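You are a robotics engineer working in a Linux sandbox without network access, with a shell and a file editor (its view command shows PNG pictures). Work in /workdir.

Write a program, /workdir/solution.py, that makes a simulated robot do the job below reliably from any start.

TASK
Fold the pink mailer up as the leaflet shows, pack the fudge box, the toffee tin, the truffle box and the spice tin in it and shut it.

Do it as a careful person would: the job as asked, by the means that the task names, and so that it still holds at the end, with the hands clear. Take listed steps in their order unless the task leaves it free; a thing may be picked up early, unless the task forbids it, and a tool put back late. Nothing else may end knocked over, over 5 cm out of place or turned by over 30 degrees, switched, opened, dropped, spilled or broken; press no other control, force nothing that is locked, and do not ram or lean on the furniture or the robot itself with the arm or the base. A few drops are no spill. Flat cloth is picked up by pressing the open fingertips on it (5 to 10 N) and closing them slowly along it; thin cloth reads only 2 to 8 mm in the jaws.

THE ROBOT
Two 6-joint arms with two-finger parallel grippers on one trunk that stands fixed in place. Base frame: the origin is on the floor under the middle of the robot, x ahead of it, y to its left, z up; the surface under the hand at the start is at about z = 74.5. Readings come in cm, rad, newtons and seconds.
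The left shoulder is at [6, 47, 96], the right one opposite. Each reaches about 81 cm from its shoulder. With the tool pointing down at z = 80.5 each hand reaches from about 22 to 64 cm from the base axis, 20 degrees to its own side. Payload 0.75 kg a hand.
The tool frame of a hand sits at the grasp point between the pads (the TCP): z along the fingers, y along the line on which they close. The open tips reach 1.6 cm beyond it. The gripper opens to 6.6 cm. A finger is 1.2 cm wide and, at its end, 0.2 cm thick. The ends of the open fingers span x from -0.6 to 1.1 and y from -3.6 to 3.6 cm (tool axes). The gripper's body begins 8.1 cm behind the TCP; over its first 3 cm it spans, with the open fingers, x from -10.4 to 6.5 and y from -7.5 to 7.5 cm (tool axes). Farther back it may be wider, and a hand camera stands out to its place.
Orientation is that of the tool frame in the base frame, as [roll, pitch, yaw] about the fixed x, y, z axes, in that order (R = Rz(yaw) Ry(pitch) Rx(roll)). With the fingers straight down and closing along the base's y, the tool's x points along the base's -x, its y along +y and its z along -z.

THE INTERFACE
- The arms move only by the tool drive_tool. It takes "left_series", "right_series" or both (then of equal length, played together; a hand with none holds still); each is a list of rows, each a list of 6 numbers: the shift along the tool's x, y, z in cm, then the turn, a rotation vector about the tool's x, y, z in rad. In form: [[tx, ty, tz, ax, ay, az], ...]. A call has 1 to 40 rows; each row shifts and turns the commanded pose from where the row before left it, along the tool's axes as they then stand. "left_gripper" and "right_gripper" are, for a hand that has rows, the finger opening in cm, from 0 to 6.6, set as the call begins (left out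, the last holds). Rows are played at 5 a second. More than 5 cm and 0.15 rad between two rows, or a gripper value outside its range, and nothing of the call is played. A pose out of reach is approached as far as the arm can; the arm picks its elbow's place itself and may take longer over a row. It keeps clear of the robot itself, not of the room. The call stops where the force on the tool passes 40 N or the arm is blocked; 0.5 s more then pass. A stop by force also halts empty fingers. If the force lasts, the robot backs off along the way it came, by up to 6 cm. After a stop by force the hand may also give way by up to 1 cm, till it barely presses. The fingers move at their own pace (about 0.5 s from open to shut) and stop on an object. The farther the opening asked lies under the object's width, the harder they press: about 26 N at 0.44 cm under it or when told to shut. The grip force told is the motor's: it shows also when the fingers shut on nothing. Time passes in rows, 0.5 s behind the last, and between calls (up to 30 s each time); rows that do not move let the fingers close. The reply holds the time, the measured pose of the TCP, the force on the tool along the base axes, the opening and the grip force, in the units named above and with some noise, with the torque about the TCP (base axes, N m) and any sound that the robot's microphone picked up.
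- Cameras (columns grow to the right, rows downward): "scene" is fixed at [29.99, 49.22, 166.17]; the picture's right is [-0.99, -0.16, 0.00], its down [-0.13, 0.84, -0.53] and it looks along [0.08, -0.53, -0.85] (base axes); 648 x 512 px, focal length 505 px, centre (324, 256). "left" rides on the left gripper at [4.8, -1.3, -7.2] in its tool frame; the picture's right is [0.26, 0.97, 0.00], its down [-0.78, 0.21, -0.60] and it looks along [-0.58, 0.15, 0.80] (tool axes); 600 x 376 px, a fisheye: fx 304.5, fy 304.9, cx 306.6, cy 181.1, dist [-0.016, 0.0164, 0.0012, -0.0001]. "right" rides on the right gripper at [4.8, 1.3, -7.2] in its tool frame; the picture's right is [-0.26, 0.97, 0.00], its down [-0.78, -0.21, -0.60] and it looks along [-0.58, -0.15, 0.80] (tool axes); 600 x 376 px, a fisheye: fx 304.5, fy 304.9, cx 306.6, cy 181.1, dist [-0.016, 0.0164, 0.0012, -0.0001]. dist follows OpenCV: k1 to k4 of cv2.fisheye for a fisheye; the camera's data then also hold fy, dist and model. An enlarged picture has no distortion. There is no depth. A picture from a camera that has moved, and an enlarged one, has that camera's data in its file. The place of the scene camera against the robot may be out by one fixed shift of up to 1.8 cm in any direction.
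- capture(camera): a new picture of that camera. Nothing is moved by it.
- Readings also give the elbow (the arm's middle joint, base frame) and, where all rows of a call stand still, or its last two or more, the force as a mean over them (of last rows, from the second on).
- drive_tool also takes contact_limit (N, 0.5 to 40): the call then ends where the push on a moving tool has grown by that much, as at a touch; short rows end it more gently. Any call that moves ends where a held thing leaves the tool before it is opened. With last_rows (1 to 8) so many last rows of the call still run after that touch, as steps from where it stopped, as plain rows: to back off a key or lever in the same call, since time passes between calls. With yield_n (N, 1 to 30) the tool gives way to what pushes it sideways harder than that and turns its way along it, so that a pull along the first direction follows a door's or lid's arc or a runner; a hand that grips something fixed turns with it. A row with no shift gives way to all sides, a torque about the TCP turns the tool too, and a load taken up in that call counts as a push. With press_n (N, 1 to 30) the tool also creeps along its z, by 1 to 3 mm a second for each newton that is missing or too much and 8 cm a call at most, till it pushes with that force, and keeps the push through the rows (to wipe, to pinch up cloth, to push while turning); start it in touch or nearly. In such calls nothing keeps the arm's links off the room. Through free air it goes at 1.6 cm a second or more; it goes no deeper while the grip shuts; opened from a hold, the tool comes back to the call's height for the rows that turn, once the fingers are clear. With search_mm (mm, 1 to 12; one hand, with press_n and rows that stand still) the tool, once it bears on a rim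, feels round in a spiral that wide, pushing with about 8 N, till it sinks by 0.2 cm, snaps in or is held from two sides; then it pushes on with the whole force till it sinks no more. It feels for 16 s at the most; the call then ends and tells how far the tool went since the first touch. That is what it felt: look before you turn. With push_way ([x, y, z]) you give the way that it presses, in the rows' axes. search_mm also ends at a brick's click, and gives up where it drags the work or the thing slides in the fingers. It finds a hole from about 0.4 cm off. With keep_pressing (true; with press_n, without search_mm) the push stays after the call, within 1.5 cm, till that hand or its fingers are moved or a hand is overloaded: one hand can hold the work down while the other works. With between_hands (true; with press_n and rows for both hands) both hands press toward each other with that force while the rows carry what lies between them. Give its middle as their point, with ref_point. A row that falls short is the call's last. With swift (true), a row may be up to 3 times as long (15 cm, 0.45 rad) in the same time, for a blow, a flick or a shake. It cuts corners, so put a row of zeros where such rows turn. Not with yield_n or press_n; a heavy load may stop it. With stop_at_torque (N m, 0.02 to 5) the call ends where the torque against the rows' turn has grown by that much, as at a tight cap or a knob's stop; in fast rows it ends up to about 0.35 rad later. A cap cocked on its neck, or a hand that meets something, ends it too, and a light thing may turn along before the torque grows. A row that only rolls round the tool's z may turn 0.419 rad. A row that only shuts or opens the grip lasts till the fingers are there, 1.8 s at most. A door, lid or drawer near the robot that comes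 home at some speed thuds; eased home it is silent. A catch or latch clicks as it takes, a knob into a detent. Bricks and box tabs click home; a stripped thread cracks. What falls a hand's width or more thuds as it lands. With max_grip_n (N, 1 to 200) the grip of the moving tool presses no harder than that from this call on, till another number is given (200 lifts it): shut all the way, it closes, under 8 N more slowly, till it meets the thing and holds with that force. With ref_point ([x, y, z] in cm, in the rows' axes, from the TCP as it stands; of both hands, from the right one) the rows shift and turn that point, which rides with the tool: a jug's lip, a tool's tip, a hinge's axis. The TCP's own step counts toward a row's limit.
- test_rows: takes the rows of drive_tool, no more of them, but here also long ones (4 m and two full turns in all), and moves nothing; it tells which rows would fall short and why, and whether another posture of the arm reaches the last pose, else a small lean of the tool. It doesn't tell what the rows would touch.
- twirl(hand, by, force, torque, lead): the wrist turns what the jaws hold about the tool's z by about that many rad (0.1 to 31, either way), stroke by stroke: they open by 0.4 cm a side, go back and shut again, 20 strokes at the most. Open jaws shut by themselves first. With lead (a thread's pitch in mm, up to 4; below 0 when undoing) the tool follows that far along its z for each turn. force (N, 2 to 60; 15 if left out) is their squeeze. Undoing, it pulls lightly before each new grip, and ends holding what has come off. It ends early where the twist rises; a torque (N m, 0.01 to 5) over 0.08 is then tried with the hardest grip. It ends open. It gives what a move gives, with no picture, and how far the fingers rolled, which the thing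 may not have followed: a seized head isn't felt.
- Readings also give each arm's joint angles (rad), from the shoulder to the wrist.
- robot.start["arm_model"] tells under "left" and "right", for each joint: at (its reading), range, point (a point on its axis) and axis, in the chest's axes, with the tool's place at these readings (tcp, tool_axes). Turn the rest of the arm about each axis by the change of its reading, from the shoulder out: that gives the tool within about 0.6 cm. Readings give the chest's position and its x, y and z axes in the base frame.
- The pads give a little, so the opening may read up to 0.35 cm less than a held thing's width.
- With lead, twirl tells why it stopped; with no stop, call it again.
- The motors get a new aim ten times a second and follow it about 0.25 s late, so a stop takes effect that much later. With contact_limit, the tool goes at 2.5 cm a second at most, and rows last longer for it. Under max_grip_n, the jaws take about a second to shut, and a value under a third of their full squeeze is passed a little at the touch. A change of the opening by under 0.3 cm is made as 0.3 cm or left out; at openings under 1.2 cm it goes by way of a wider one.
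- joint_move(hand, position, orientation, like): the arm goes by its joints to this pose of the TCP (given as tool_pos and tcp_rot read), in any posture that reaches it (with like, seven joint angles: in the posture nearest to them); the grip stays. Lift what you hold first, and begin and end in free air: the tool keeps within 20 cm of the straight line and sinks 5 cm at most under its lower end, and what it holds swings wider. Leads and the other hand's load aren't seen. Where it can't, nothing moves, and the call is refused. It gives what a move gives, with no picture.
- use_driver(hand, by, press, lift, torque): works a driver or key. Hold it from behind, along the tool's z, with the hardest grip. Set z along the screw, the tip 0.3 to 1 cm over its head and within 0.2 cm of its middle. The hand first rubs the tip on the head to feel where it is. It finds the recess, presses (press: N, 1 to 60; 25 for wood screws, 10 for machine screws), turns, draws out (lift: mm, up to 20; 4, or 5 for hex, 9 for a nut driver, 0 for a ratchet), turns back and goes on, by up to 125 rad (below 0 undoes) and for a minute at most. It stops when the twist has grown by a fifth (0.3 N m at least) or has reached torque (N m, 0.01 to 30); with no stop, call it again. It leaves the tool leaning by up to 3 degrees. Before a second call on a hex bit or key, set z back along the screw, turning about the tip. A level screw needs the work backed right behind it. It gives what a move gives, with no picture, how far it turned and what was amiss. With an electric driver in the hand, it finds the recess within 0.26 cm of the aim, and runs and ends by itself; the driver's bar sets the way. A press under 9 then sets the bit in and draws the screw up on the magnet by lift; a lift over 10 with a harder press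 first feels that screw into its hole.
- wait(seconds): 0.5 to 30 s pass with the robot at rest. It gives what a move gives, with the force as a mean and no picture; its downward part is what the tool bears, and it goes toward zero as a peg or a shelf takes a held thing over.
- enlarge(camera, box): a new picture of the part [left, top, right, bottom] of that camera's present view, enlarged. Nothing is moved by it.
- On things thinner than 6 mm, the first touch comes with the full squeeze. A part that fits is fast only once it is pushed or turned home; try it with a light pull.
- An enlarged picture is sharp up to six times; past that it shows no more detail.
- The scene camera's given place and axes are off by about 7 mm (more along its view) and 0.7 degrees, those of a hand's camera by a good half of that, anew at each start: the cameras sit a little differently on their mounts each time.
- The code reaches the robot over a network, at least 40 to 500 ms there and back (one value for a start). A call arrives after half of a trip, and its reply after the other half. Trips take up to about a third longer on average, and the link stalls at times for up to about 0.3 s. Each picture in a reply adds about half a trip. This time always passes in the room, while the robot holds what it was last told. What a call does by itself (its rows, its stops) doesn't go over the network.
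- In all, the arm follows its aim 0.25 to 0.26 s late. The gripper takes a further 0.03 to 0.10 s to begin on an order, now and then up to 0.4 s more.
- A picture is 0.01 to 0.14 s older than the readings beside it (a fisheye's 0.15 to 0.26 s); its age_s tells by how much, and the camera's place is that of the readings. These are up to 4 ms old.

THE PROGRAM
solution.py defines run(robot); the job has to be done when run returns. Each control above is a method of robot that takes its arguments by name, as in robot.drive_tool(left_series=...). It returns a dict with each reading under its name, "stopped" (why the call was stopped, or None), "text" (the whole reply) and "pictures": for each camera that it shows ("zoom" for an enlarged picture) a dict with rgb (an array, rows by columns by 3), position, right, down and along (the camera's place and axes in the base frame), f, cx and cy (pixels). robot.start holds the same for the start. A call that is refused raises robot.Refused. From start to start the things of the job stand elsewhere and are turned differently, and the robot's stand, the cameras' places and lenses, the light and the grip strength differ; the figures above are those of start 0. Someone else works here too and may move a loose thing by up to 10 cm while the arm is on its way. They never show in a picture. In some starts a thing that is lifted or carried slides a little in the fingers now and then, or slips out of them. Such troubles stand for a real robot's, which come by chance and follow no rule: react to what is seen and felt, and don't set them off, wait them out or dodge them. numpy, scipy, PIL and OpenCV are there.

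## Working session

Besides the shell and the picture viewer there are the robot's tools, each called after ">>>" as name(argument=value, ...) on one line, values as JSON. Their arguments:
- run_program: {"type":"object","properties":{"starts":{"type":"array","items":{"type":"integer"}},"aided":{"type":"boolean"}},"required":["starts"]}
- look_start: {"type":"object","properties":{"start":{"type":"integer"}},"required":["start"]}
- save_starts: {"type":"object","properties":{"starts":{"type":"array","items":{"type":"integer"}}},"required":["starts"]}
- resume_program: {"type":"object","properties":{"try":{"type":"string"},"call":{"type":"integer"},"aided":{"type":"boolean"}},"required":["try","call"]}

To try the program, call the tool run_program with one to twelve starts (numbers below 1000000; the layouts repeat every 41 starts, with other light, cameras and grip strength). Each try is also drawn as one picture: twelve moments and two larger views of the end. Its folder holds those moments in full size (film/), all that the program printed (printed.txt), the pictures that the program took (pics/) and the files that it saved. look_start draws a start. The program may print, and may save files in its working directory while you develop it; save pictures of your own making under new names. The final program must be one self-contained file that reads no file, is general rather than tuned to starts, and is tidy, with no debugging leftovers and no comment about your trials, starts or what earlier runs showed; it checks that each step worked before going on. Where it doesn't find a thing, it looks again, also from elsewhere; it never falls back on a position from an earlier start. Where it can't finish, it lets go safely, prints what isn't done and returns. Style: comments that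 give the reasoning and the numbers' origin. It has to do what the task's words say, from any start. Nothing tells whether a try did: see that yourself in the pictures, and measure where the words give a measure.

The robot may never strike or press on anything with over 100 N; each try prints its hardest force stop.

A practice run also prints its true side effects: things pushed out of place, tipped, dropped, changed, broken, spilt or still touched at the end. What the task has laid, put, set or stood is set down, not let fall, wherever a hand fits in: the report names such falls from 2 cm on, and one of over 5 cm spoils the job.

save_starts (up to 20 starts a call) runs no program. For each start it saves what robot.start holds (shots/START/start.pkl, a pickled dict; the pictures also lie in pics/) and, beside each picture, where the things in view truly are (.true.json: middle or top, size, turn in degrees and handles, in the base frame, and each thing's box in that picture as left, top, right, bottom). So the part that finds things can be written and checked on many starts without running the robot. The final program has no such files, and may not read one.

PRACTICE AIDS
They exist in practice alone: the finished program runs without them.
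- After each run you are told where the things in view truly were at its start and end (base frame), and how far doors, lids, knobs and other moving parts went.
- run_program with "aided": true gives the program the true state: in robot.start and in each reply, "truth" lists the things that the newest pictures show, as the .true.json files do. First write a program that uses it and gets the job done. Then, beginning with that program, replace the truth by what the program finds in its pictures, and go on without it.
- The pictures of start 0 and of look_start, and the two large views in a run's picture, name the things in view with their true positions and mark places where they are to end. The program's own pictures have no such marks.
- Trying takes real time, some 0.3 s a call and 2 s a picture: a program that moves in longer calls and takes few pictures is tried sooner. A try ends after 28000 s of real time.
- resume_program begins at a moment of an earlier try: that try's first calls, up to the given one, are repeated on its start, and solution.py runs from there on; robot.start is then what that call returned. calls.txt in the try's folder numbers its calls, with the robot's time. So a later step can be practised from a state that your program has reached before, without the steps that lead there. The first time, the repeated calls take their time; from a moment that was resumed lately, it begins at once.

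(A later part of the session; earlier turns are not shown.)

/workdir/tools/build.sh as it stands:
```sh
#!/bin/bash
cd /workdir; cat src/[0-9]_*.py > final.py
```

```bash
cd /workdir; cat src/2_vision.py; cat dev/wrap.py
```

```text
# ------------------------------------------------------------------------- seeing the mailer

# The estimate is one vector: the mailer's place and angles, then twelve errors of each arm.
MAILER_SIZE = 3 + len(CREASES)
ARM_ERRORS = np.r_[np.radians([0.5, 0.5, 0.5, 1.5, 1.5, 2.5]), 0.3, 0.3, 0.3, np.radians([0.35, 0.35, 0.35])]
VIEW_ERRORS = np.r_[0.07, 0.07, 0.07, np.radians([0.25, 0.25, 0.25])]     # what the arm's errors leave unexplained
Sighting = namedtuple('Sighting', 'mailer found doubts')
BALL = np.array([unit(way) for way in itertools.product((-1, 0, 1), repeat=3) if any(way)])


class Camera:
    """A hand camera at given joint readings, with what it has in sight there."""

    def __init__(self, arm, joints, others=()):
        self.arm, self.joints = arm, joints.copy()
        self.place(arm.errors)
        self.free = self.uncovered(others)

    def place(self, errors):
        """Sets the camera's pose for these errors of the six joints and of the camera's mount."""
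        q = self.joints + errors[:6]
        position, axes = pose_of(self.arm.side, q)
        self.eye = position + axes @ (self.arm.mount[0] + errors[6:9])
        self.axes = axes @ matrix_of(errors[9:]) @ self.arm.mount[1]
        self.twists = np.r_[joint_twists(self.arm.side, q), twists(axes.T), twists(axes.T, self.eye)]

    def project(self, points):
        lens, local = self.arm.lens, (points - self.eye) @ self.axes
        across = np.maximum(np.hypot(local[..., 0], local[..., 1]), 1e-9)
        angle = np.minimum(np.arctan2(across, local[..., 2]), 1.8)
        scale = angle * np.polyval([*lens['dist'][::-1], 1], angle ** 2) / across
        return local[..., :2] * scale[..., None] * (lens['f'], lens['fy']) + (lens['cx'] - 0.5, lens['cy'] - 0.5)

    def uncovered(self, others):
        """Marks the pixels that neither the hand's own fingers nor the other arm cover."""
        covered = np.zeros(self.arm.lens['size'], np.uint8)
        centres, radii = arm_balls(self.arm.side, (self.joints + self.arm.errors[:6])[None], OPEN)
        pixels = self.project(centres[0, :24, None] + (radii[:24, None, None] + 0.1) * BALL)
        outlines = list(pixels.reshape(2, -1, 2))
        for other in others:
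            centres, radii = arm_balls(other.side, other.q[None], other.opening)
            ahead = (centres[0] - self.eye) @ self.axes[:, 2] > 2
            outlines += list(self.project(centres[0, ahead, None] + (radii[ahead, None, None] + 0.5) * BALL))
        for outline in outlines:
            cv2.fillConvexPoly(covered, cv2.convexHull(outline.astype(np.int32)), 1)
        return cv2.dilate(covered, np.ones((7, 7), np.uint8)) == 0

    def sample(self, image, pixels, order=1):
        return map_coordinates(image, [pixels[..., 1], pixels[..., 0]], order=order, mode='constant')

    def depths(self, frames, points):
        """For each panel the share of the way to each point at which the ray meets it, else infinity."""
        turns, shifts = frames
        eyes = np.einsum('ki,kij->kj', self.eye - shifts, turns)[:, None]
        rays = (points - self.eye) @ turns
        share = (CARD / 2 - eyes[..., 2]) / np.where(rays[..., 2] == 0, 1e-9, rays[..., 2])
        met = panel_at(eyes[..., :2] + share[..., None] * rays[..., :2]) == np.arange(len(NAMES))[:, None]
        return np.where(met & (share > 0), share, np.inf)

    def edges(self, mailer):
        """The cut edges and sharp creases in sight, each on the face that its panel shows."""
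        frames = turns, shifts = mailer.frames()
        folds = np.abs(np.r_[90, mailer.vector()[3:]])
        chosen = np.flatnonzero(folds[EDGE_CREASE] > 35)
        panel = EDGE_PANEL[chosen]
        faces = np.einsum('ki,ki->k', self.eye - shifts, turns[:, :, 2]) > CARD / 2
        points = np.einsum('nij,nj->ni', turns[panel], np.c_[EDGE_POINT[chosen], CARD * faces[panel]]) + shifts[panel]
        pixels = self.project(points)
        seen = self.sample(self.free, pixels, 0) & ((points[:, 0] > SLAB_FACE + 0.5) | (points[:, 2] > SLAB_TOP))
        chosen, panel, points, pixels = chosen[seen], panel[seen], points[seen], pixels[seen]
        depths = self.depths(frames, points)
        depths[panel, np.arange(len(panel))] = np.inf
        seen = depths.min(0, initial=np.inf) > 0.996
        chosen, panel, points, pixels = chosen[seen], panel[seen], points[seen], pixels[seen]
        along, out = (np.einsum('nij,nj->ni', turns[panel, :, :2], way[chosen]) for way in (EDGE_ALONG, EDGE_OUT))
        tangent = self.project(points + 0.1 * along) - pixels
        length = np.maximum(np.linalg.norm(tangent, axis=1), 1e-6)
        normals = tangent[:, ::-1] * (1, -1) / length[:, None]
        widths = ((self.project(points + 0.1 * out) - pixels) * normals).sum(1)
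        normals *= np.where(widths < 0, -1, 1)[:, None]
        sideways = np.cross(points - self.eye, along)
        sideways *= (0.5 * np.sign((sideways * out).sum(1)) / np.linalg.norm(sideways, axis=1))[:, None]
        bare = np.isinf(self.depths(frames, points + sideways).min(0, initial=np.inf))
        weights = np.minimum(length, 1.2) * np.where(EDGE_CREASE[chosen] > 0, np.where(bare, 0.7, 0.3), 1)
        return Edges(panel, points, pixels, normals, bare, weights * np.clip(np.abs(widths) / 0.25, 0.3, 1))

    def rates(self, mailer, edges):
        """Pixels by which each edge moves across itself for a unit of the mailer's vector and of the arm's errors."""
        moved = self.project(edges.points[:, None] + 0.01 * np.eye(3)) - edges.pixels[:, None]
        rates = 100 * np.einsum('nij,nj->ni', moved, edges.normals)
        rates = np.c_[rates, np.cross(edges.points, rates)]
        moves = np.c_[np.ones((len(rates), 3)), MOVES_WITH[edges.panel, 1:]]
        return rates @ mailer.twists().T * moves, -rates @ self.twists.T

    def information(self, mailer):
        """The inverse covariance of the mailer's vector that a picture from here would give."""
        edges = self.edges(mailer)
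        by_mailer, by_camera = self.rates(mailer, edges)
        rates = np.c_[by_mailer, by_camera[:, 6:]]
        full = rates.T @ (rates * (edges.weights * np.where(edges.bare, 0.1, 0.03))[:, None])
        shared, own = full[:MAILER_SIZE, MAILER_SIZE:], full[MAILER_SIZE:, MAILER_SIZE:] + np.diag((1.5 * VIEW_ERRORS) ** -2)
        return full[:MAILER_SIZE, :MAILER_SIZE] - shared @ np.linalg.solve(own, shared.T)


class View(Camera):
    """A picture of a hand camera, prepared for finding the card in it."""

    def __init__(self, arm, picture, other):
        super().__init__(arm, arm.measured, [other])
        self.rgb = picture['rgb']
        smooth = cv2.GaussianBlur(self.rgb.astype(np.float32), (0, 0), 0.8)
        self.logs = np.log(smooth + 25)         # ratios of colours hardly change with the light
        self.pinkness, self.brightness = self.logs @ np.float32((1, -2, 1)), self.logs.mean(2)
        self.free &= smooth.max(2) > 12
        red, green, blue = smooth.transpose(2, 0, 1)
        hue = (0.36 * (red - green) - (green - blue)) / (np.ptp(smooth, axis=2) + 10)    # card > 0 > wood
        self.votes = cv2.resize(np.clip(5 * hue, -1, 1) * self.free, None, fx=0.25, fy=0.25, interpolation=cv2.INTER_AREA)

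    def overlap(self, frames):
        """Pink pixels less wooden ones in the silhouette of the panels."""
        turns, shifts = frames
        points = np.einsum('nij,nj->ni', turns[OUTLINE_PANEL, :, :2], OUTLINE_POINT) + shifts[OUTLINE_PANEL]
        silhouette = np.zeros(self.votes.shape, np.uint8)
        for outline in np.split((self.project(points) * 4 - 6).astype(np.int32), OUTLINE_STARTS):
            cv2.fillPoly(silhouette, [outline], 1, shift=4)
        return float((self.votes * silhouette).sum())

    def evidence(self, edges, reach):
        """How much the picture looks like each edge, from 0 to 1, at whole pixels up to reach off it."""
        steps = np.arange(-reach - 1.5, reach + 1.6)
        pixels = edges.pixels[:, None] + steps[:, None] * edges.normals[:, None]
        pinkness, brightness, free = (self.sample(image, pixels, order) for image, order in
                                      ((self.pinkness, 1), (self.brightness, 1), (self.free, 0)))
        drop = (pinkness[:, :-3] - pinkness[:, 3:]) / 0.12
        step = np.abs(brightness[:, :-3] - brightness[:, 3:]) / 0.15
        strength = np.where(edges.bare[:, None], drop, np.maximum(drop, step)).clip(0)
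        return strength / np.sqrt(1 + strength ** 2) * free[:, :-3] * free[:, 3:] * (pinkness[:, :-3] > -0.04)

    def support(self, mailer):
        """Grows with each edge of this mailer that is there, and falls with each that is missing."""
        edges = self.edges(mailer)
        return (edges.weights * ((self.evidence(edges, 2) * (0.85, 0.96, 1, 0.96, 0.85)).max(1) - 0.4)).sum()

    def measure(self, mailer, reach):
        """Offsets of the edges found from those expected, weights, and their rates per mailer and camera error."""
        edges = self.edges(mailer)
        evidence = self.evidence(edges, reach + 1)
        steps, rows = np.arange(-reach - 1, reach + 2), np.arange(len(evidence))
        best = 1 + (evidence * np.exp(-0.25 * (steps / reach) ** 2))[:, 1:-1].argmax(1)
        before, peak, after = (evidence[rows, best + shift] for shift in (-1, 0, 1))
        offsets = steps[best] + np.clip(0.5 * (before - after) / np.minimum(before - 2 * peak + after, -1e-6), -1, 1)
        return offsets, edges.weights * np.clip(2 * peak - 0.5, 0, 1), *self.rates(mailer, edges), edges.weights.sum()


def search(score, start, steps, rounds=3):
    """Climbs the score along each coordinate, with the steps halved from round to round."""
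    best, value = np.array(start, float), score(np.array(start, float))
    for scale in 0.5 ** np.arange(rounds):
        for _ in range(12):
            trials = [best + sign * scale * step for step in np.diag(steps)[np.array(steps) > 0] for sign in (1, -1)]
            values = [score(trial) for trial in trials]
            if max(values) <= value:
                break
            best, value = trials[int(np.argmax(values))], max(values)
    return best


def locate(views, mailer, shift, turn):
    """The mailer put where its silhouette covers the pink best, within this shift and turn."""
    turns, shifts = panel_frames(mailer.angles)

    def score(pose):
        axes = rot(Z, pose[2])
        return sum(view.overlap((axes @ turns, shifts @ axes.T + (pose[0], pose[1], TABLE))) for view in views)

    shifted, turned = (step * np.arange(-(span // step), span // step + 1) for span, step in ((shift, 3), (turn, 12)))
    grid = mailer.vector()[:3] + np.array(list(itertools.product(shifted, shifted, turned)))
    starts = grid[np.argsort([-score(pose) for pose in grid])[:3]]
    return Mailer(*max((search(score, start, (1.5, 1.5, 6), 4) for start in starts), key=score), mailer.angles)


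def errors_of(side):
    return slice(MAILER_SIZE + 12 * (side < 0), MAILER_SIZE + 12 * (side < 0) + 12)


def fit(views, guess, mean, covariance, reaches=(10, 7, 5, 3, 3)):
    """Draws the model's edges onto those in the pictures, looking less far in each round.

    Returns the estimate, its covariance and the share of the edges in sight that were found.
    """
    size, total = len(mean), len(mean) + 6 * len(views)
    prior = np.diag(np.r_[np.zeros(size), np.tile(VIEW_ERRORS ** -2, len(views))])
    prior[:size, :size] = np.linalg.inv(covariance)
    estimate, mean = (np.r_[vector, np.zeros(total - size)] for vector in (guess, mean))

    def place_views():
        for i, view in enumerate(views):
            view.place(estimate[errors_of(view.arm.side)] + np.r_[np.zeros(6), estimate[size + 6 * i:size + 6 * i + 6]])

    for reach in reaches:
        place_views()
        mailer, parts = Mailer.from_vector(estimate[:MAILER_SIZE]), []
        for i, view in enumerate(views):
            offsets, weights, by_mailer, by_camera, in_sight = view.measure(mailer, reach)
            rates = np.zeros((len(offsets), total))
            rates[:, :MAILER_SIZE], rates[:, errors_of(view.arm.side)] = by_mailer, by_camera
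            rates[:, size + 6 * i:size + 6 * i + 6] = by_camera[:, 6:]
            parts.append((offsets, weights, rates, [in_sight]))
        offsets, weights, rates, in_sight = (np.concatenate(part) for part in zip(*parts))
        change, noise = np.zeros(total), max(0.7, reach / 5)
        for tolerance in (3, 3, 1.5, 1, 1):
            # Neighbouring samples share their errors, so about six of them count as one.
            trust = weights / (1 + ((offsets - rates @ change) / (noise * tolerance)) ** 2) / (6 * noise ** 2)
            information = rates.T @ (rates * trust[:, None]) + prior
            change = np.linalg.solve(information, rates.T @ (trust * offsets) + prior @ (mean - estimate))
        estimate = estimate + change
    place_views()
    found = weights[np.abs(offsets - rates @ change) < 1.5].sum() / (in_sight.sum() + 20)
    return estimate[:size], np.linalg.inv(information)[:size, :size], found


def doubts(mailer, hopes):
    """How far each number of the mailer's vector may be off after a move: a crease that was never bent stays flat."""
    return np.r_[2.0, 2.0, 8.0, [12.0 if name in hopes else 3.0 if mailer.angles[name] > 4 else 0.6 for name in CREASES]]


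def refine(views, mailer, errors, spreads, reaches=(10, 7, 5, 3, 3)):
    """The mailer fitted with the arms' errors known, the share of its edges that were found, and the doubts left."""
    mean = np.r_[mailer.vector(), errors]
    estimate, covariance, found = fit(views, mean, mean, np.diag(np.r_[spreads, np.full(len(errors), 1e-6)] ** 2), reaches)
    return Sighting(Mailer.from_vector(estimate[:MAILER_SIZE]), found, np.sqrt(covariance.diagonal()[:MAILER_SIZE]))


def likeness(views, mailer):
    frames = mailer.frames()
    return sum(view.support(mailer) + 0.1 * view.overlap(frames) for view in views)


def interpret(views, before, hopes, errors, lost):
    """The mailer that explains the views best, whether or not the creases in hopes went as hoped."""
    spreads, results = doubts(before, hopes), []
    for mailer in (before.folded(hopes), before)[:1 + bool(hopes)]:
        mailer = locate(views, mailer, *((12, 180) if lost else (0, 0)))
        mailer = refine(views, mailer, errors, spreads).mailer
        for name in hopes:
            trials = [mailer.folded({name: angle}) for angle in (mailer.angles[name], *range(-6, 125, 3))]
            mailer = max(trials, key=lambda trial: likeness(views, trial) - 0.05 * abs(trial.angles[name] - mailer.angles[name]))
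        results.append(refine(views, mailer, errors, spreads, (5, 3, 3)))
    return max(results, key=lambda result: likeness(views, result.mailer))
"""development wrapper: logging, truth, resume, dry runs"""
import sys,os,re,pickle,time,traceback,importlib.util,shutil,numpy as np,cv2
sys.path.insert(0,'/workdir')
import final as F
from final import X,Y,Z,Mailer
np.set_printoptions(precision=1,suppress=True,linewidth=200)
LONG={'outer wall':'outer','wall top':'top','inner wall':'inner','lid wing':'wing','front wall':'front','back wall':'back','tuck flap':'flap'}
def cname(n):
    n=n[12:]
    if n in LONG or n=='lid': return LONG.get(n,n)
    s,_,r=n.partition(' '); return s+' '+LONG.get(r,r)
AB={n:(n[0].upper()+{'outer':'O','top':'T','inner':'I','back ear':'B','front ear':'F','wing':'W'}[n.split(' ',1)[1]] if ' ' in n else n) for n in F.CREASES}
def true_mailer(truth,base,since=-1):
    ang=dict(base.angles); pose=base.vector()[:3]; seen=set(); old=set(); tilt=0
    for t in truth:
        if t['name']=='pink mailer': pose=[*t['centre'][:2],base.yaw+(t['yaw']+90-base.yaw+180)%360-180]; seen.add('pose'); tilt=t.get('tilt',0)
        elif 'now' in t and cname(t['name']) in ang: ang[cname(t['name'])]=t['now']; (seen if t.get('n',0)>=since else old).add(cname(t['name']))
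    m=Mailer(*pose,ang); m.seen=seen; m.old=old; m.tilt=tilt; return m
def fmt(m,ref=None,by=2.5):
    s=f"[{m.origin[0]:.1f},{m.origin[1]:.1f},{m.yaw:.0f}{' TILT%d'%m.tilt if getattr(m,'tilt',0) else ''}] "
    return s+' '.join(f"{AB[n]}={a:.0f}{'' if n in getattr(m,'seen',[n]) else '~' if n in getattr(m,'old',[]) else '?'}" for n,a in m.angles.items() if (abs(a)>2 if ref is None else abs(a-ref.angles[n])>by))
class Proxy:
    def __init__(s,robot):
        s.r=robot; s.start=robot.start; s.Refused=getattr(robot,'Refused',None); s.n=0; s.known={}; s.last={'clock':robot.start['clock']}; s.note(robot.start)
    def note(s,r):
        for t in r.get('truth') or []: s.known[t['name']]=dict(t,n=s.n)
    @property
    def truth(s): return list(s.known.values())
    def __getattr__(s,name):
        def call(**k):
            r=getattr(s.r,name)(**k); s.n+=1; s.last={'clock':r.get('clock',s.last['clock'])}; s.note(r)
            if name not in('capture','enlarge'):
                s.F={h:np.array(r[h+'_wrist_force']) for h in('left','right') if h+'_wrist_force' in r}
                for h,sd in(('left',1),('right',-1)):
                    if h+'_joint angles' in r and r[h+'_joint angles'][5]<0: print('   FLIPPED',s.n,h)
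                extra=[l for l in r['text'].split('\n') if l and not re.match(r'(stops so far|clock|left_|right_|chest|left joints|right joints)',l)]
                if extra: print('   NOTE',s.n,[x[:100] for x in extra])
            return r
        return call
class Dev(F.Job):
    ZOOM=True; NOPEEK={'turn_to','withdraw','recover'}; PEEK=(); FORCES=False; CAM=None; TRUTH=False; DRY=False; STOP=None; LOOKS=999; VERBOSE=False; ITEMS_TRUE=True
    def save(s):
        if not s.DRY: pickle.dump((s.robot.n,{k:v for k,v in s.__dict__.items() if k not in('robot','whys')},s.robot.last,s.robot.known),open(f"/workdir/dev/st/{s.robot.last['clock']}_{os.getpid()}.pkl",'wb'))
    def log(s,kind,**k):
        if not s.DRY: pickle.dump(k,open(f'{kind}{s.robot.n:03d}.pkl','wb'))
    def view(s,arm):
        if s.DRY: return F.Camera(arm,arm.measured)
        v=super().view(arm); v.args=dict(arm=pickle.dumps(arm),other=pickle.dumps(s.other(arm)),pic={'rgb':cv2.imencode('.png',v.rgb)[1]}); s.recent=getattr(s,'recent',[])[-13:]+[v.args]; return v
    def calibrate(s):
        if s.DRY: s.mailer=s.robot.r.mailer; s.room.note_leaflet(s.mailer); return
        super().calibrate(); s.log('cal',views=s.recent,truth=s.robot.start.get('truth')); s.recent=[]
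        print('calibrated',s.robot.n,s.robot.last['clock'],s.mailer.vector()[:3],fmt(true_mailer(s.robot.start.get('truth') or [],s.mailer)))
        for a in s.arms: print('  ',np.degrees(a.errors[:6]),a.errors[6:9],'lag',(a.lag*1e3).astype(int).tolist())
    def anchor(s,arm):
        if s.DRY: return
        b=(arm.measured-arm.commanded)*1e3; super().anchor(arm); print('   anchor',arm.name,b.astype(int),((arm.measured-arm.commanded)*1e3).astype(int))
    def true_items(s,items):
        T=s.robot.known
        for i in items:
            t=T[i.name]; i.top=np.array(t['centre'])+Z*i.size[2]/2; i.yaw=t['yaw']
    def find_items(s,views):
        if not s.DRY: s.log('survey',views=[v.args for a in s.arms for v in views[a]],truth=s.robot.truth)
        s.true_items(s.room.items)
    def find_item(s,arm,item):
        s.retire({arm:F.viewpoint(arm,item.top,24,10,20)}); v=s.view(arm)
        if not s.DRY: s.log('item',views=[v.args],truth=s.robot.truth,name=item.name)
        s.true_items([item])
    def zoom(s,P,rad):
        c=s.scene; q=(P-c['position'])@np.c_[c['right'],c['down'],c['along']]; x,y=np.array([c['cx'],c['cy']])+c['f']*q[:2]/q[2]; w=rad*c['f']/q[2]
        s.robot.enlarge(camera='scene',box=[int(v) for v in(max(0,x-1.26*w),max(0,y-w),min(648,x+1.26*w),min(512,y+w))])
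    def interpret(s,views,errors):
        if s.DRY:
            s.mailer=s.mailer.folded(s.hopes); return F.Sighting(s.mailer,1,np.zeros(3))
        t0=time.process_time(); S=super().interpret(views,errors); m=S.mailer; s.dt=time.process_time()-t0
        T=true_mailer(s.robot.truth,m,s.free_since)
        s.log('look',views=[v.args for v in views],before=s.mailer,hopes=s.hopes,errors=errors,truth=T,raw=s.robot.truth,items=pickle.dumps(s.room))
        tail=f"| {S.found:.2f}"+''.join(f' ±{AB[n]}{d:.0f}' for n,d in zip(F.CREASES,S.doubts[3:]) if d>3.5 and not n.endswith(('top','inner')))
        if not s.robot.truth: print(f" {s.robot.n} t{s.robot.last['clock']:.0f}",fmt(m,s.mailer),tail); return S
        for n in T.old:
            if n in s.hopes or abs(m.angles[n]-T.angles[n])<9 or abs(m.angles[n]-s.mailer.angles[n])<6: T.angles[n]=m.angles[n]
        bad=' '.join(f"{AB[n]}={a:.0f}/{T.angles[n]:.0f}" for n,a in m.angles.items() if abs(a-T.angles[n])>(9 if n.endswith(('top','inner')) else 5)); d=m.vector()[:3]-T.vector()[:3]
        print(f" {s.robot.n} t{s.robot.last['clock']:.0f}",fmt(T,s.mailer,5),tail,d if (np.abs(d)>(.45,.45,2)).any() else '',bad and 'VIS '+bad)
        if not s.TRUTH or not(bad or (np.abs(d)>(.7,.7,3)).any()): return S
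        return F.Sighting(F.refine(views,T,errors,np.r_[.3,.3,1,[.5 if n in T.seen else 5 for n in F.CREASES]],(5,3,3)).mailer,1,np.zeros(3))
    def look(s,holder=None):
        s.free_since=s.robot.n; super().look(holder); s.recent=[]
        if holder is None:
            s.save(); Dev.LOOKS-=1
            if Dev.LOOKS<=0: raise SystemExit
    def plan(s,*a,**k):
        p=super().plan(*a,**k); s.costs=getattr(s,'costs',[])+[f'{p.arm.name[0]}{p.cost:.1f}']
        s.whys=getattr(s,'whys',[])[-6:]+[(p.stroke,(p,a[2],k.get('bare',4),k.get('beside')))]
        return p
    def approach(s,strokes,park=False):
        for st,why in getattr(s,'whys',[]):
            if s.VERBOSE and why[0].cost>s.VERBOSE and any(st is x for x in strokes.values()): s.explain(*why)
        super().approach(strokes,park)
    def begin(s,plan):
        if plan.cost>20:
            for st,why in s.whys:
                if why[0].cost>15: s.explain(*why)
        super().begin(plan)
    def explain(s,p,shapes,bare,beside):
        st=p.stroke; arm=p.arm; q=F.joints_for(arm.side,*s.mailer.tool_pose(st.points,st.axes,st.tips)); o=s.other(arm); R=[]
        oq=F.joints_for(o.side,*p.holder.pose(s.mailer,0)) if p.holder else beside if beside is not None else F.joints_for(o.side,*s.parking(o)); ob,orr=F.arm_balls(o.side,oq[None],0)
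        for i in range(len(q)):
            c,r=F.arm_balls(arm.side,q[i:i+1],st.grips[i]); own=np.r_[F.hand_balls(arm.side,st.grips[i])[:,:3],np.full((6,3),99)]
            card=s.mailer.folded(shapes[min(i,len(shapes)-1)]).gap(c)[0]+9*(np.linalg.norm(own-st.tips[i],axis=1)<bare)-r; fx=s.fixed_gap(arm,q[i:i+1],c)[0]-r; m=np.minimum(q[i]-F.JOINT_LOW,F.JOINT_HIGH-q[i])
            R.append((card.min(),card.argmin(),fx.min(),fx.argmin(),12*m.min(),m.argmin()+1,F.ball_gap(c,r,ob[0],orr)[0],0))
        R=np.array(R); print('    ?',arm.name,*[f'{n} {R[:,j].min():.1f}@{R[:,j].argmin()}/{R[R[:,j].argmin(),j+1]:.0f}' for n,j in(('card',0),('fixed',2),('joint',4),('other',6))],p.holder and f'hold {p.holder.points[0]} {s.rate(o,[p.holder],shapes,2.2,2)[0]}')
    def until(s,done,move,failure,tries=5):
        def logged():
            s.costs=[]
            s.ops=[]
            try: move()
            except F.Setback:
                if s.DRY: print('   at',[f.name for f in traceback.extract_tb(sys.exc_info()[2])][1:]); 
                raise
            finally: print(s.ops[0] if s.ops else move.__name__,s.attempt,*s.costs,end=': ')
        super().until(done,logged,failure,tries)
    def play(s,paths,*a,**k):
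        r=super().play(paths,*a,**k); stack=[f.name for f in traceback.extract_stack()]
        if not s.DRY and 'travel' not in stack and stack.count('play')==1 and any(n in stack for n in s.PEEK) and not(s.NOPEEK&set(stack)): s.peek(stack[-2],paths)
        return r
    def peek(s,tag,arms,rad=14):
        c=s.scene; P=s.mailer.to_base((0,0,4)); q=(P-c['position'])@np.c_[c['right'],c['down'],c['along']]; x,y=np.array([c['cx'],c['cy']])+c['f']*q[:2]/q[2]; w=rad*c['f']/q[2]
        if not s.CAM: pass
        elif s.CAM=='scene': s.robot.enlarge(camera='scene',box=[int(v) for v in(max(0,x-1.26*w),max(0,y-w),min(648,x+1.26*w),min(512,y+w))])
        else:
            a=list(arms)[-1]; s.robot.enlarge(camera=a.name,box=[110,70,500,314]) if s.CAM=='hand' else s.robot.capture(camera=a.name)
        T=true_mailer([t for t in s.robot.truth if t['n']>=s.robot.n-1],s.mailer)
        print('    ',s.robot.n,tag,*[f"{a.name[0]}{s.mailer.axes.T@(a.pose()[0]+a.pose()[1]@F.tip()-s.mailer.origin)}g{a.opening:.1f}" for a in arms],fmt(T,s.mailer),*[f'{a.name[0]}F{s.robot.F[a.name].round()} lag{((a.measured-a.commanded)*1e3).astype(int)}' for a in arms if s.FORCES])
def named(n):
    def op(s,*a,**k):
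        s.ops=getattr(s,'ops',[])+[n]; return getattr(F.Job,n)(s,*a,**k)
    setattr(Dev,n,op)
for n in 'pry tilt drag bend_front_plan fold_ear lift_side turn lock_at_slab lock_second_side pack_item fold_wings crease_flap press_wings_in tuck_flap press_lid'.split(): named(n)
def fix(job):
    for a in getattr(job,'arms',job):
        a.__dict__.setdefault('adrift',False)
        if not hasattr(a,'lens'):
            c=pickle.load(open('/workdir/shots/5/start.pkl','rb'))['pictures'][a.name]; a.lens={'size':(376,600),**{k:c[k] for k in('f','fy','cx','cy','dist')}}
def main(robot,cls=None,then=None,**config):
    cls=cls or Dev
    for k,v in config.items(): setattr(Dev,k,v)
    p=Proxy(robot)
    if robot.start['clock']>0:
        D='/workdir/dev/st/'; C=[pickle.load(open(D+f,'rb')) for f in os.listdir(D) if abs(robot.start['clock']-float(f.split('_')[0]))<3]
        dist=lambda c:sum(np.abs(c[1][h].measured-F.joints_for(sd,np.array(robot.start[h+'_tool_pos']),F.Rotation.from_euler('xyz',robot.start[h+'_tcp_rot']).as_matrix())).sum() for h,sd in(('left',1),('right',-1)))+.01*abs(c[2]['clock']-robot.start['clock'])
        c=min(C,key=dist); job=cls.__new__(cls); job.__dict__.update(c[1]); job.robot=p; p.n=c[0]; fix(job); p.known={**(c[3] if len(c)>3 else {}),**{k:dict(v,n=p.n) for k,v in p.known.items()}}; print('resumed',c[0],round(dist(c),3),job.stage,fmt(job.mailer))
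    else: job=cls(p); job.stage='calibrate'; job.scene={k:v for k,v in robot.start['pictures']['scene'].items() if k!='rgb'}
    if not Dev.DRY: shutil.copy('/workdir/final.py','final_used.txt')
    S=F.Job.STAGES
    try:
        if then: return then(job)
        for stage in S[S.index(job.stage):]:
            job.stage=stage
            if stage!='calibrate': job.save()
            if stage==Dev.STOP: break
            getattr(job,stage)()
        print('END',p.n,p.last['clock'])
    except SystemExit: pass
    except (F.GiveUp,F.Setback) as e: print('GAVE UP',e); job.recover()
    return job
```

```bash
cd /workdir; cat tools/stub.sh tools/dry.py; cat dev/lid_p4.py | head -80; tail -30 runs/124_start5/printed.txt; ls dev/st | wc -l
```

```text
#!/bin/bash
# usage: stub.sh "config kwargs"
cd /workdir; tools/build.sh
cat > solution.py <<EOF
import sys; sys.path.insert(0,'/workdir/dev')
for m in ('final','wrap'): sys.modules.pop(m,None)
from wrap import *
def run(robot): main(robot,$1)
EOF
import sys,json,glob,pickle,time; from wrap import *
class Mock:
    Refused=ZeroDivisionError
    def __init__(s,k):
        s.start=pickle.load(open(f'/workdir/shots/{k}/start.pkl','rb')); T={}
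        for f in glob.glob(f'/workdir/shots/{k}/pics/*.true.json'):
            d=json.load(open(f)); d=d if isinstance(d,list) else d.get('things',d)
            for t in d: T[t['name']]=t
        s.start['truth']=list(T.values()); s.mailer=true_mailer(s.start['truth'],Mailer(0,0,0)); s.clock=0
        s.pose={h:(np.array(s.start[h+'_tool_pos']),F.Rotation.from_euler('xyz',s.start[h+'_tcp_rot']).as_matrix()) for h in('left','right')}; s.g=dict(left=6.6,right=6.6); s.job=None
    def reply(s):
        r=dict(clock=round(s.clock,1),stopped=None,text='')
        for h,(p,R) in s.pose.items(): r[h+'_wrist_force']=[0,0,0]; r[h+'_joint angles']=np.insert(F.joints_for(1 if h=='left' else -1,p,R)*([-1,1,1,-1,1,-1] if h=='left' else 1),2,0); r[h+'_tool_pos']=p; r[h+'_tcp_rot']=F.Rotation.from_matrix(R).as_euler('xyz'); r[h+'_opening']=max(s.g[h],s.width[h])
        return r
    width=dict(left=.25,right=.25)
    def drive_tool(s,**k):
        for h in s.pose:
            for row in k.get(h+'_series',[]):
                assert np.linalg.norm(row[:3])<5 and np.linalg.norm(row[3:])<.15
                p,R=s.pose[h]; s.pose[h]=(p+R@row[:3],R@F.matrix_of(row[3:])); n=len(k[h+'_series'])
            s.g[h]=k.get(h+'_gripper',s.g[h])
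        s.clock+=n*.2+.8; return s.reply()
    def joint_move(s,**k): return s.reply()
class D(Dev):
    def check_load(s,arm,item): pass
for k in sys.argv[1:]:
    t=time.time(); print('==',k); main(Mock(int(k)),D,DRY=True,VERBOSE=2.5,STOP=os.environ.get("STOP")); print(f' cpu {time.time()-t:.0f}')
import sys; sys.path.insert(0,'/workdir/dev')
from job import *
def run(robot):
    b=Job(robot); b.show='LID LWG RWG TF'.split(); h='right'; a=b.A[h]; s=a.s; t=tip(); L=b.A['left']; U=b.M[:,0]
    def tell(tag,keep=True):
        b.look(f'{tag} {a.open} {a.F.round()} {L.F.round()}',P=(0,0,9),rad=13,keep=keep)
        for x in b.truth or []:
            if x['name'].endswith('tuck flap'):
                l=np.radians(np.arange(0,95,.5)); z=80.5+10.92*np.cos(l)+2.6*np.cos(l+np.radians(x['now'])); b.ang['LID']=np.abs(z-x['centre'][2]).argmin()*.5; print('    lid',b.ang['LID'])
    def pose(k):
        R=lean(s,k[3],0,0); f=-np.sign(R[0,1]); return b.at(point('TF',{'BW':89,'LID':k[0],'TF':k[1]},(22.42+k[2],0,-.1)),R,tip(f,k[4])),tip(f,k[4])
    G=3.4
    def wingtip(h,lam,wg,out=0,up=0):
        s=SIDES[h]; P=point(('L' if s>0 else 'R')+'WG',{'BW':89,'LID':lam,'LWG':wg,'RWG':wg},(19.7,s*10.35,0)); l=np.radians(lam)
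        n=np.array([np.cos(l),0,np.sin(l)]); d=unit(n*2.1-s*Y*np.sqrt(G**2-2.1**2)); bk=np.array([0,s*d[2],-s*d[1]])
        R=axes(-bk,y=d); R=R if R[0,0]<0 else axes(-bk,y=-d); tt=tip(-np.sign(R[:,1]@d),G)
        return b.at(P+s*Y*out+n*up,R,tt),tt,n
    for g in SIDES: b.travel(g,wingtip(g,32,82,2,2.5)[0],G)
    def go(K):
        Q={}
        for g in SIDES:
            A=b.A[g]; P=[wingtip(g,*k[:4]) for k in K]; q=A.ik(np.array([p[0][0] for p in P]),np.array([p[0][1] for p in P]))
            Q[g]=loaded(A.s,q,np.array([-A.s*Y*k[4]-p[2]*k[5] for k,p in zip(K,P)])@b.M.T,P[0][1])
        assert b.play(Q)
    go([(32,82,1.5,1.5,0,0),(32,82,1,.7,0,0),(32,82,.5,.3,0,0),(32,85,0,.2,2,0),(32,88,0,0,4,0),(32,90,0,0,6,0),(33,90,0,0,6,1)]); tell('pushed')
    go([(l,90,0,0,6,2) for l in np.arange(35,51,3)]); tell('50')
    go([(l,90,0,0,5,2) for l in np.arange(53,69,3)]); tell('68')
    go([(68,88,0,0,3,2),(68,88,0,0,0,2),(68,88,.4,0,0,2),(68,88,.9,0,0,2),(68,88,1.2,0,0,2)]); tell('out')
    go([(68,88,1.2,x,0,0) for x in(0,.4,.8,1.3,2,3)]); tell('off',False)
    lam=b.ang['LID']
    if lam<45 and b.truth is not None and 'Mock' not in str(type(robot)): return
    lam=max(lam,52)
    P=np.array([6.8,1.5,3.5]); RL=lean(1,55,112,0)
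    b.travel('left',b.at(P+[2,0,0]-3*RL[:,2],RL,t),0); b.follow('left',[P+[2,0,0],P],RL,t,.8); ql=L.ik(*b.at(P,RL,t))
    K=np.array([(lam,30,4.2,12,6.6,0),(lam,60,4.2,15,6.6,0),(lam,85,4.1,20,6.6,1),(lam+1,100,4,22,6.6,3),(lam+2,110,3.8,25,6.6,4),(lam+2,110,3.8,25,4.6,4),
       (66,110,3.6,24,4.6,4),(75,104,2,12,4.6,2),(86,88,.2,0,4.6,0)])
    far=cKDTree([[0,0,0]])
    b.travel(h,pose(K[0])[0],6.6); last=pose(K[0])[0]
    for i,k in enumerate(K[1:],1):
        p,tt=pose(k); q=a.line([p],1.,last); last=p; ph=np.radians(k[0]+k[1]); F=np.linspace(K[i-1,5],k[5],len(q)+1)[1:]; n=b.M@[-np.cos(ph),0,-np.sin(ph)]
        assert b.play({h:loaded(s,q,np.outer(F,n),tt),'left':loaded(1,np.tile(ql,(len(q),1)),np.outer(-F*max(0,-np.cos(ph)),U),t)},{h:k[4]})
        if i>1: tell(k[:2])
    b.rise(h,by=6); tell('free',False)
     426 follow r[-1.2 -2.8  9.4]g6.6 l[5.7 1.7 1.9]g0.0 [36.7,0.8,371] 
   NOTE 427 ['stopped in row 7 (right hand): the held thing left the tool; the commanded pose is now the measured ']
     428 follow r[-2.1 -2.3  8.5]g4.7 l[6.8 1.7 3.3]g0.0 [36.7,1.1,370] lid=62 flap=-55 RO=90
     430 follow l[9.8 3.5 5.3]g0.0 [36.6,1.1,370] lid=46 flap=-27
tuck_flap 3 l0.3:  434 t1059 [29.8,-2.9,375] flap=-18 RO=90 | 0.56  VIS RO=95/90
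     436 follow l[6.8 1.4 3.5]g0.0 [29.8,-2.9,375] flap=-20
     437 follow r[-0.8 -2.6 10.6]g6.6 l[6.1 1.4 3.3]g0.0 [29.6,-2.9,376] flap=-20
     438 follow r[-2.2 -2.4  8.1]g4.8 l[6.9 1.5 3.5]g0.0 [29.6,-2.8,376] lid=67 flap=-60
     440 follow l[9.8 3.6 5.2]g0.0 [29.5,-2.8,376] flap=-30
tuck_flap 4 l0.3:  443 t1081 [29.5,-2.8,376] flap=-30 | 0.70  VIS flap=-24/-30
     445 follow l[7.1 1.3 3.6]g0.0 [29.5,-2.8,376] 
     446 follow r[-0.8 -2.6 10.5]g6.6 l[6.3 1.1 3.8]g0.0 [29.5,-2.8,376] 
     447 follow r[-2.3 -2.3  7.9]g4.8 l[7.1 1.3 3.6]g0.0 [29.4,-2.6,375] lid=70 flap=-63
     449 follow l[9.8 3.4 5.2]g0.0 [29.3,-2.7,375] 
tuck_flap 5 l0.3:  452 t1102 [29.3,-2.7,375]  | 0.66  
     454 follow l[7.2 1.2 3.6]g0.0 [29.3,-2.7,375] LT=92 LI=87 LB=90
     455 follow r[-0.6 -2.6 10.4]g6.6 l[6.3 1.2 3.6]g0.0 [29.3,-2.7,375] LT=92 LI=87 LB=90
     456 follow r[-2.3 -2.3  7.8]g4.9 l[6.9 1.3 3.5]g0.0 [29.3,-2.4,375] front=90 lid=72 flap=-65 LT=92 LI=87 LB=90
     458 follow l[9.9 3.4 5.5]g0.0 [29.3,-2.5,375] front=90 LT=92 LI=87 LB=90
tuck_flap 6 l0.3:  461 t1125 [29.3,-2.5,375] RB=90~ | 0.58  VIS RB=101/90
     463 follow l[7.4 1.2 3.6]g0.0 [29.3,-2.5,375] 
     464 follow r[-0.8 -2.9 10.1]g6.6 l[6.3 1.1 3.6]g0.0 [29.3,-2.5,375] 
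     465 follow r[-2.2 -2.4  7.9]g4.9 l[7.  1.3 3.5]g0.0 [29.3,-2.3,375] lid=70 flap=-63
     467 follow l[10.   3.3  5.4]g0.0 [29.3,-2.2,375] 
tuck_flap 7 l0.3:  470 t1147 [29.3,-2.2,375]  | 0.61  
     472 follow l[7.2 1.1 3.7]g0.0 [29.3,-2.2,375] 
     473 follow r[-0.9 -3.  10.1]g6.6 l[6.3 1.2 3.5]g0.0 [29.3,-2.2,375] 
     474 follow r[-2.4 -2.3  7.7]g4.9 l[6.9 1.3 3.5]g0.0 [29.3,-2.0,375] front=90 lid=72 flap=-65
     476 follow l[10.1  3.3  5.5]g0.0 [29.3,-2.0,375] front=90
tuck_flap 8 l0.3:  479 t1168 [29.3,-2.0,375]  | 0.66  
157
```

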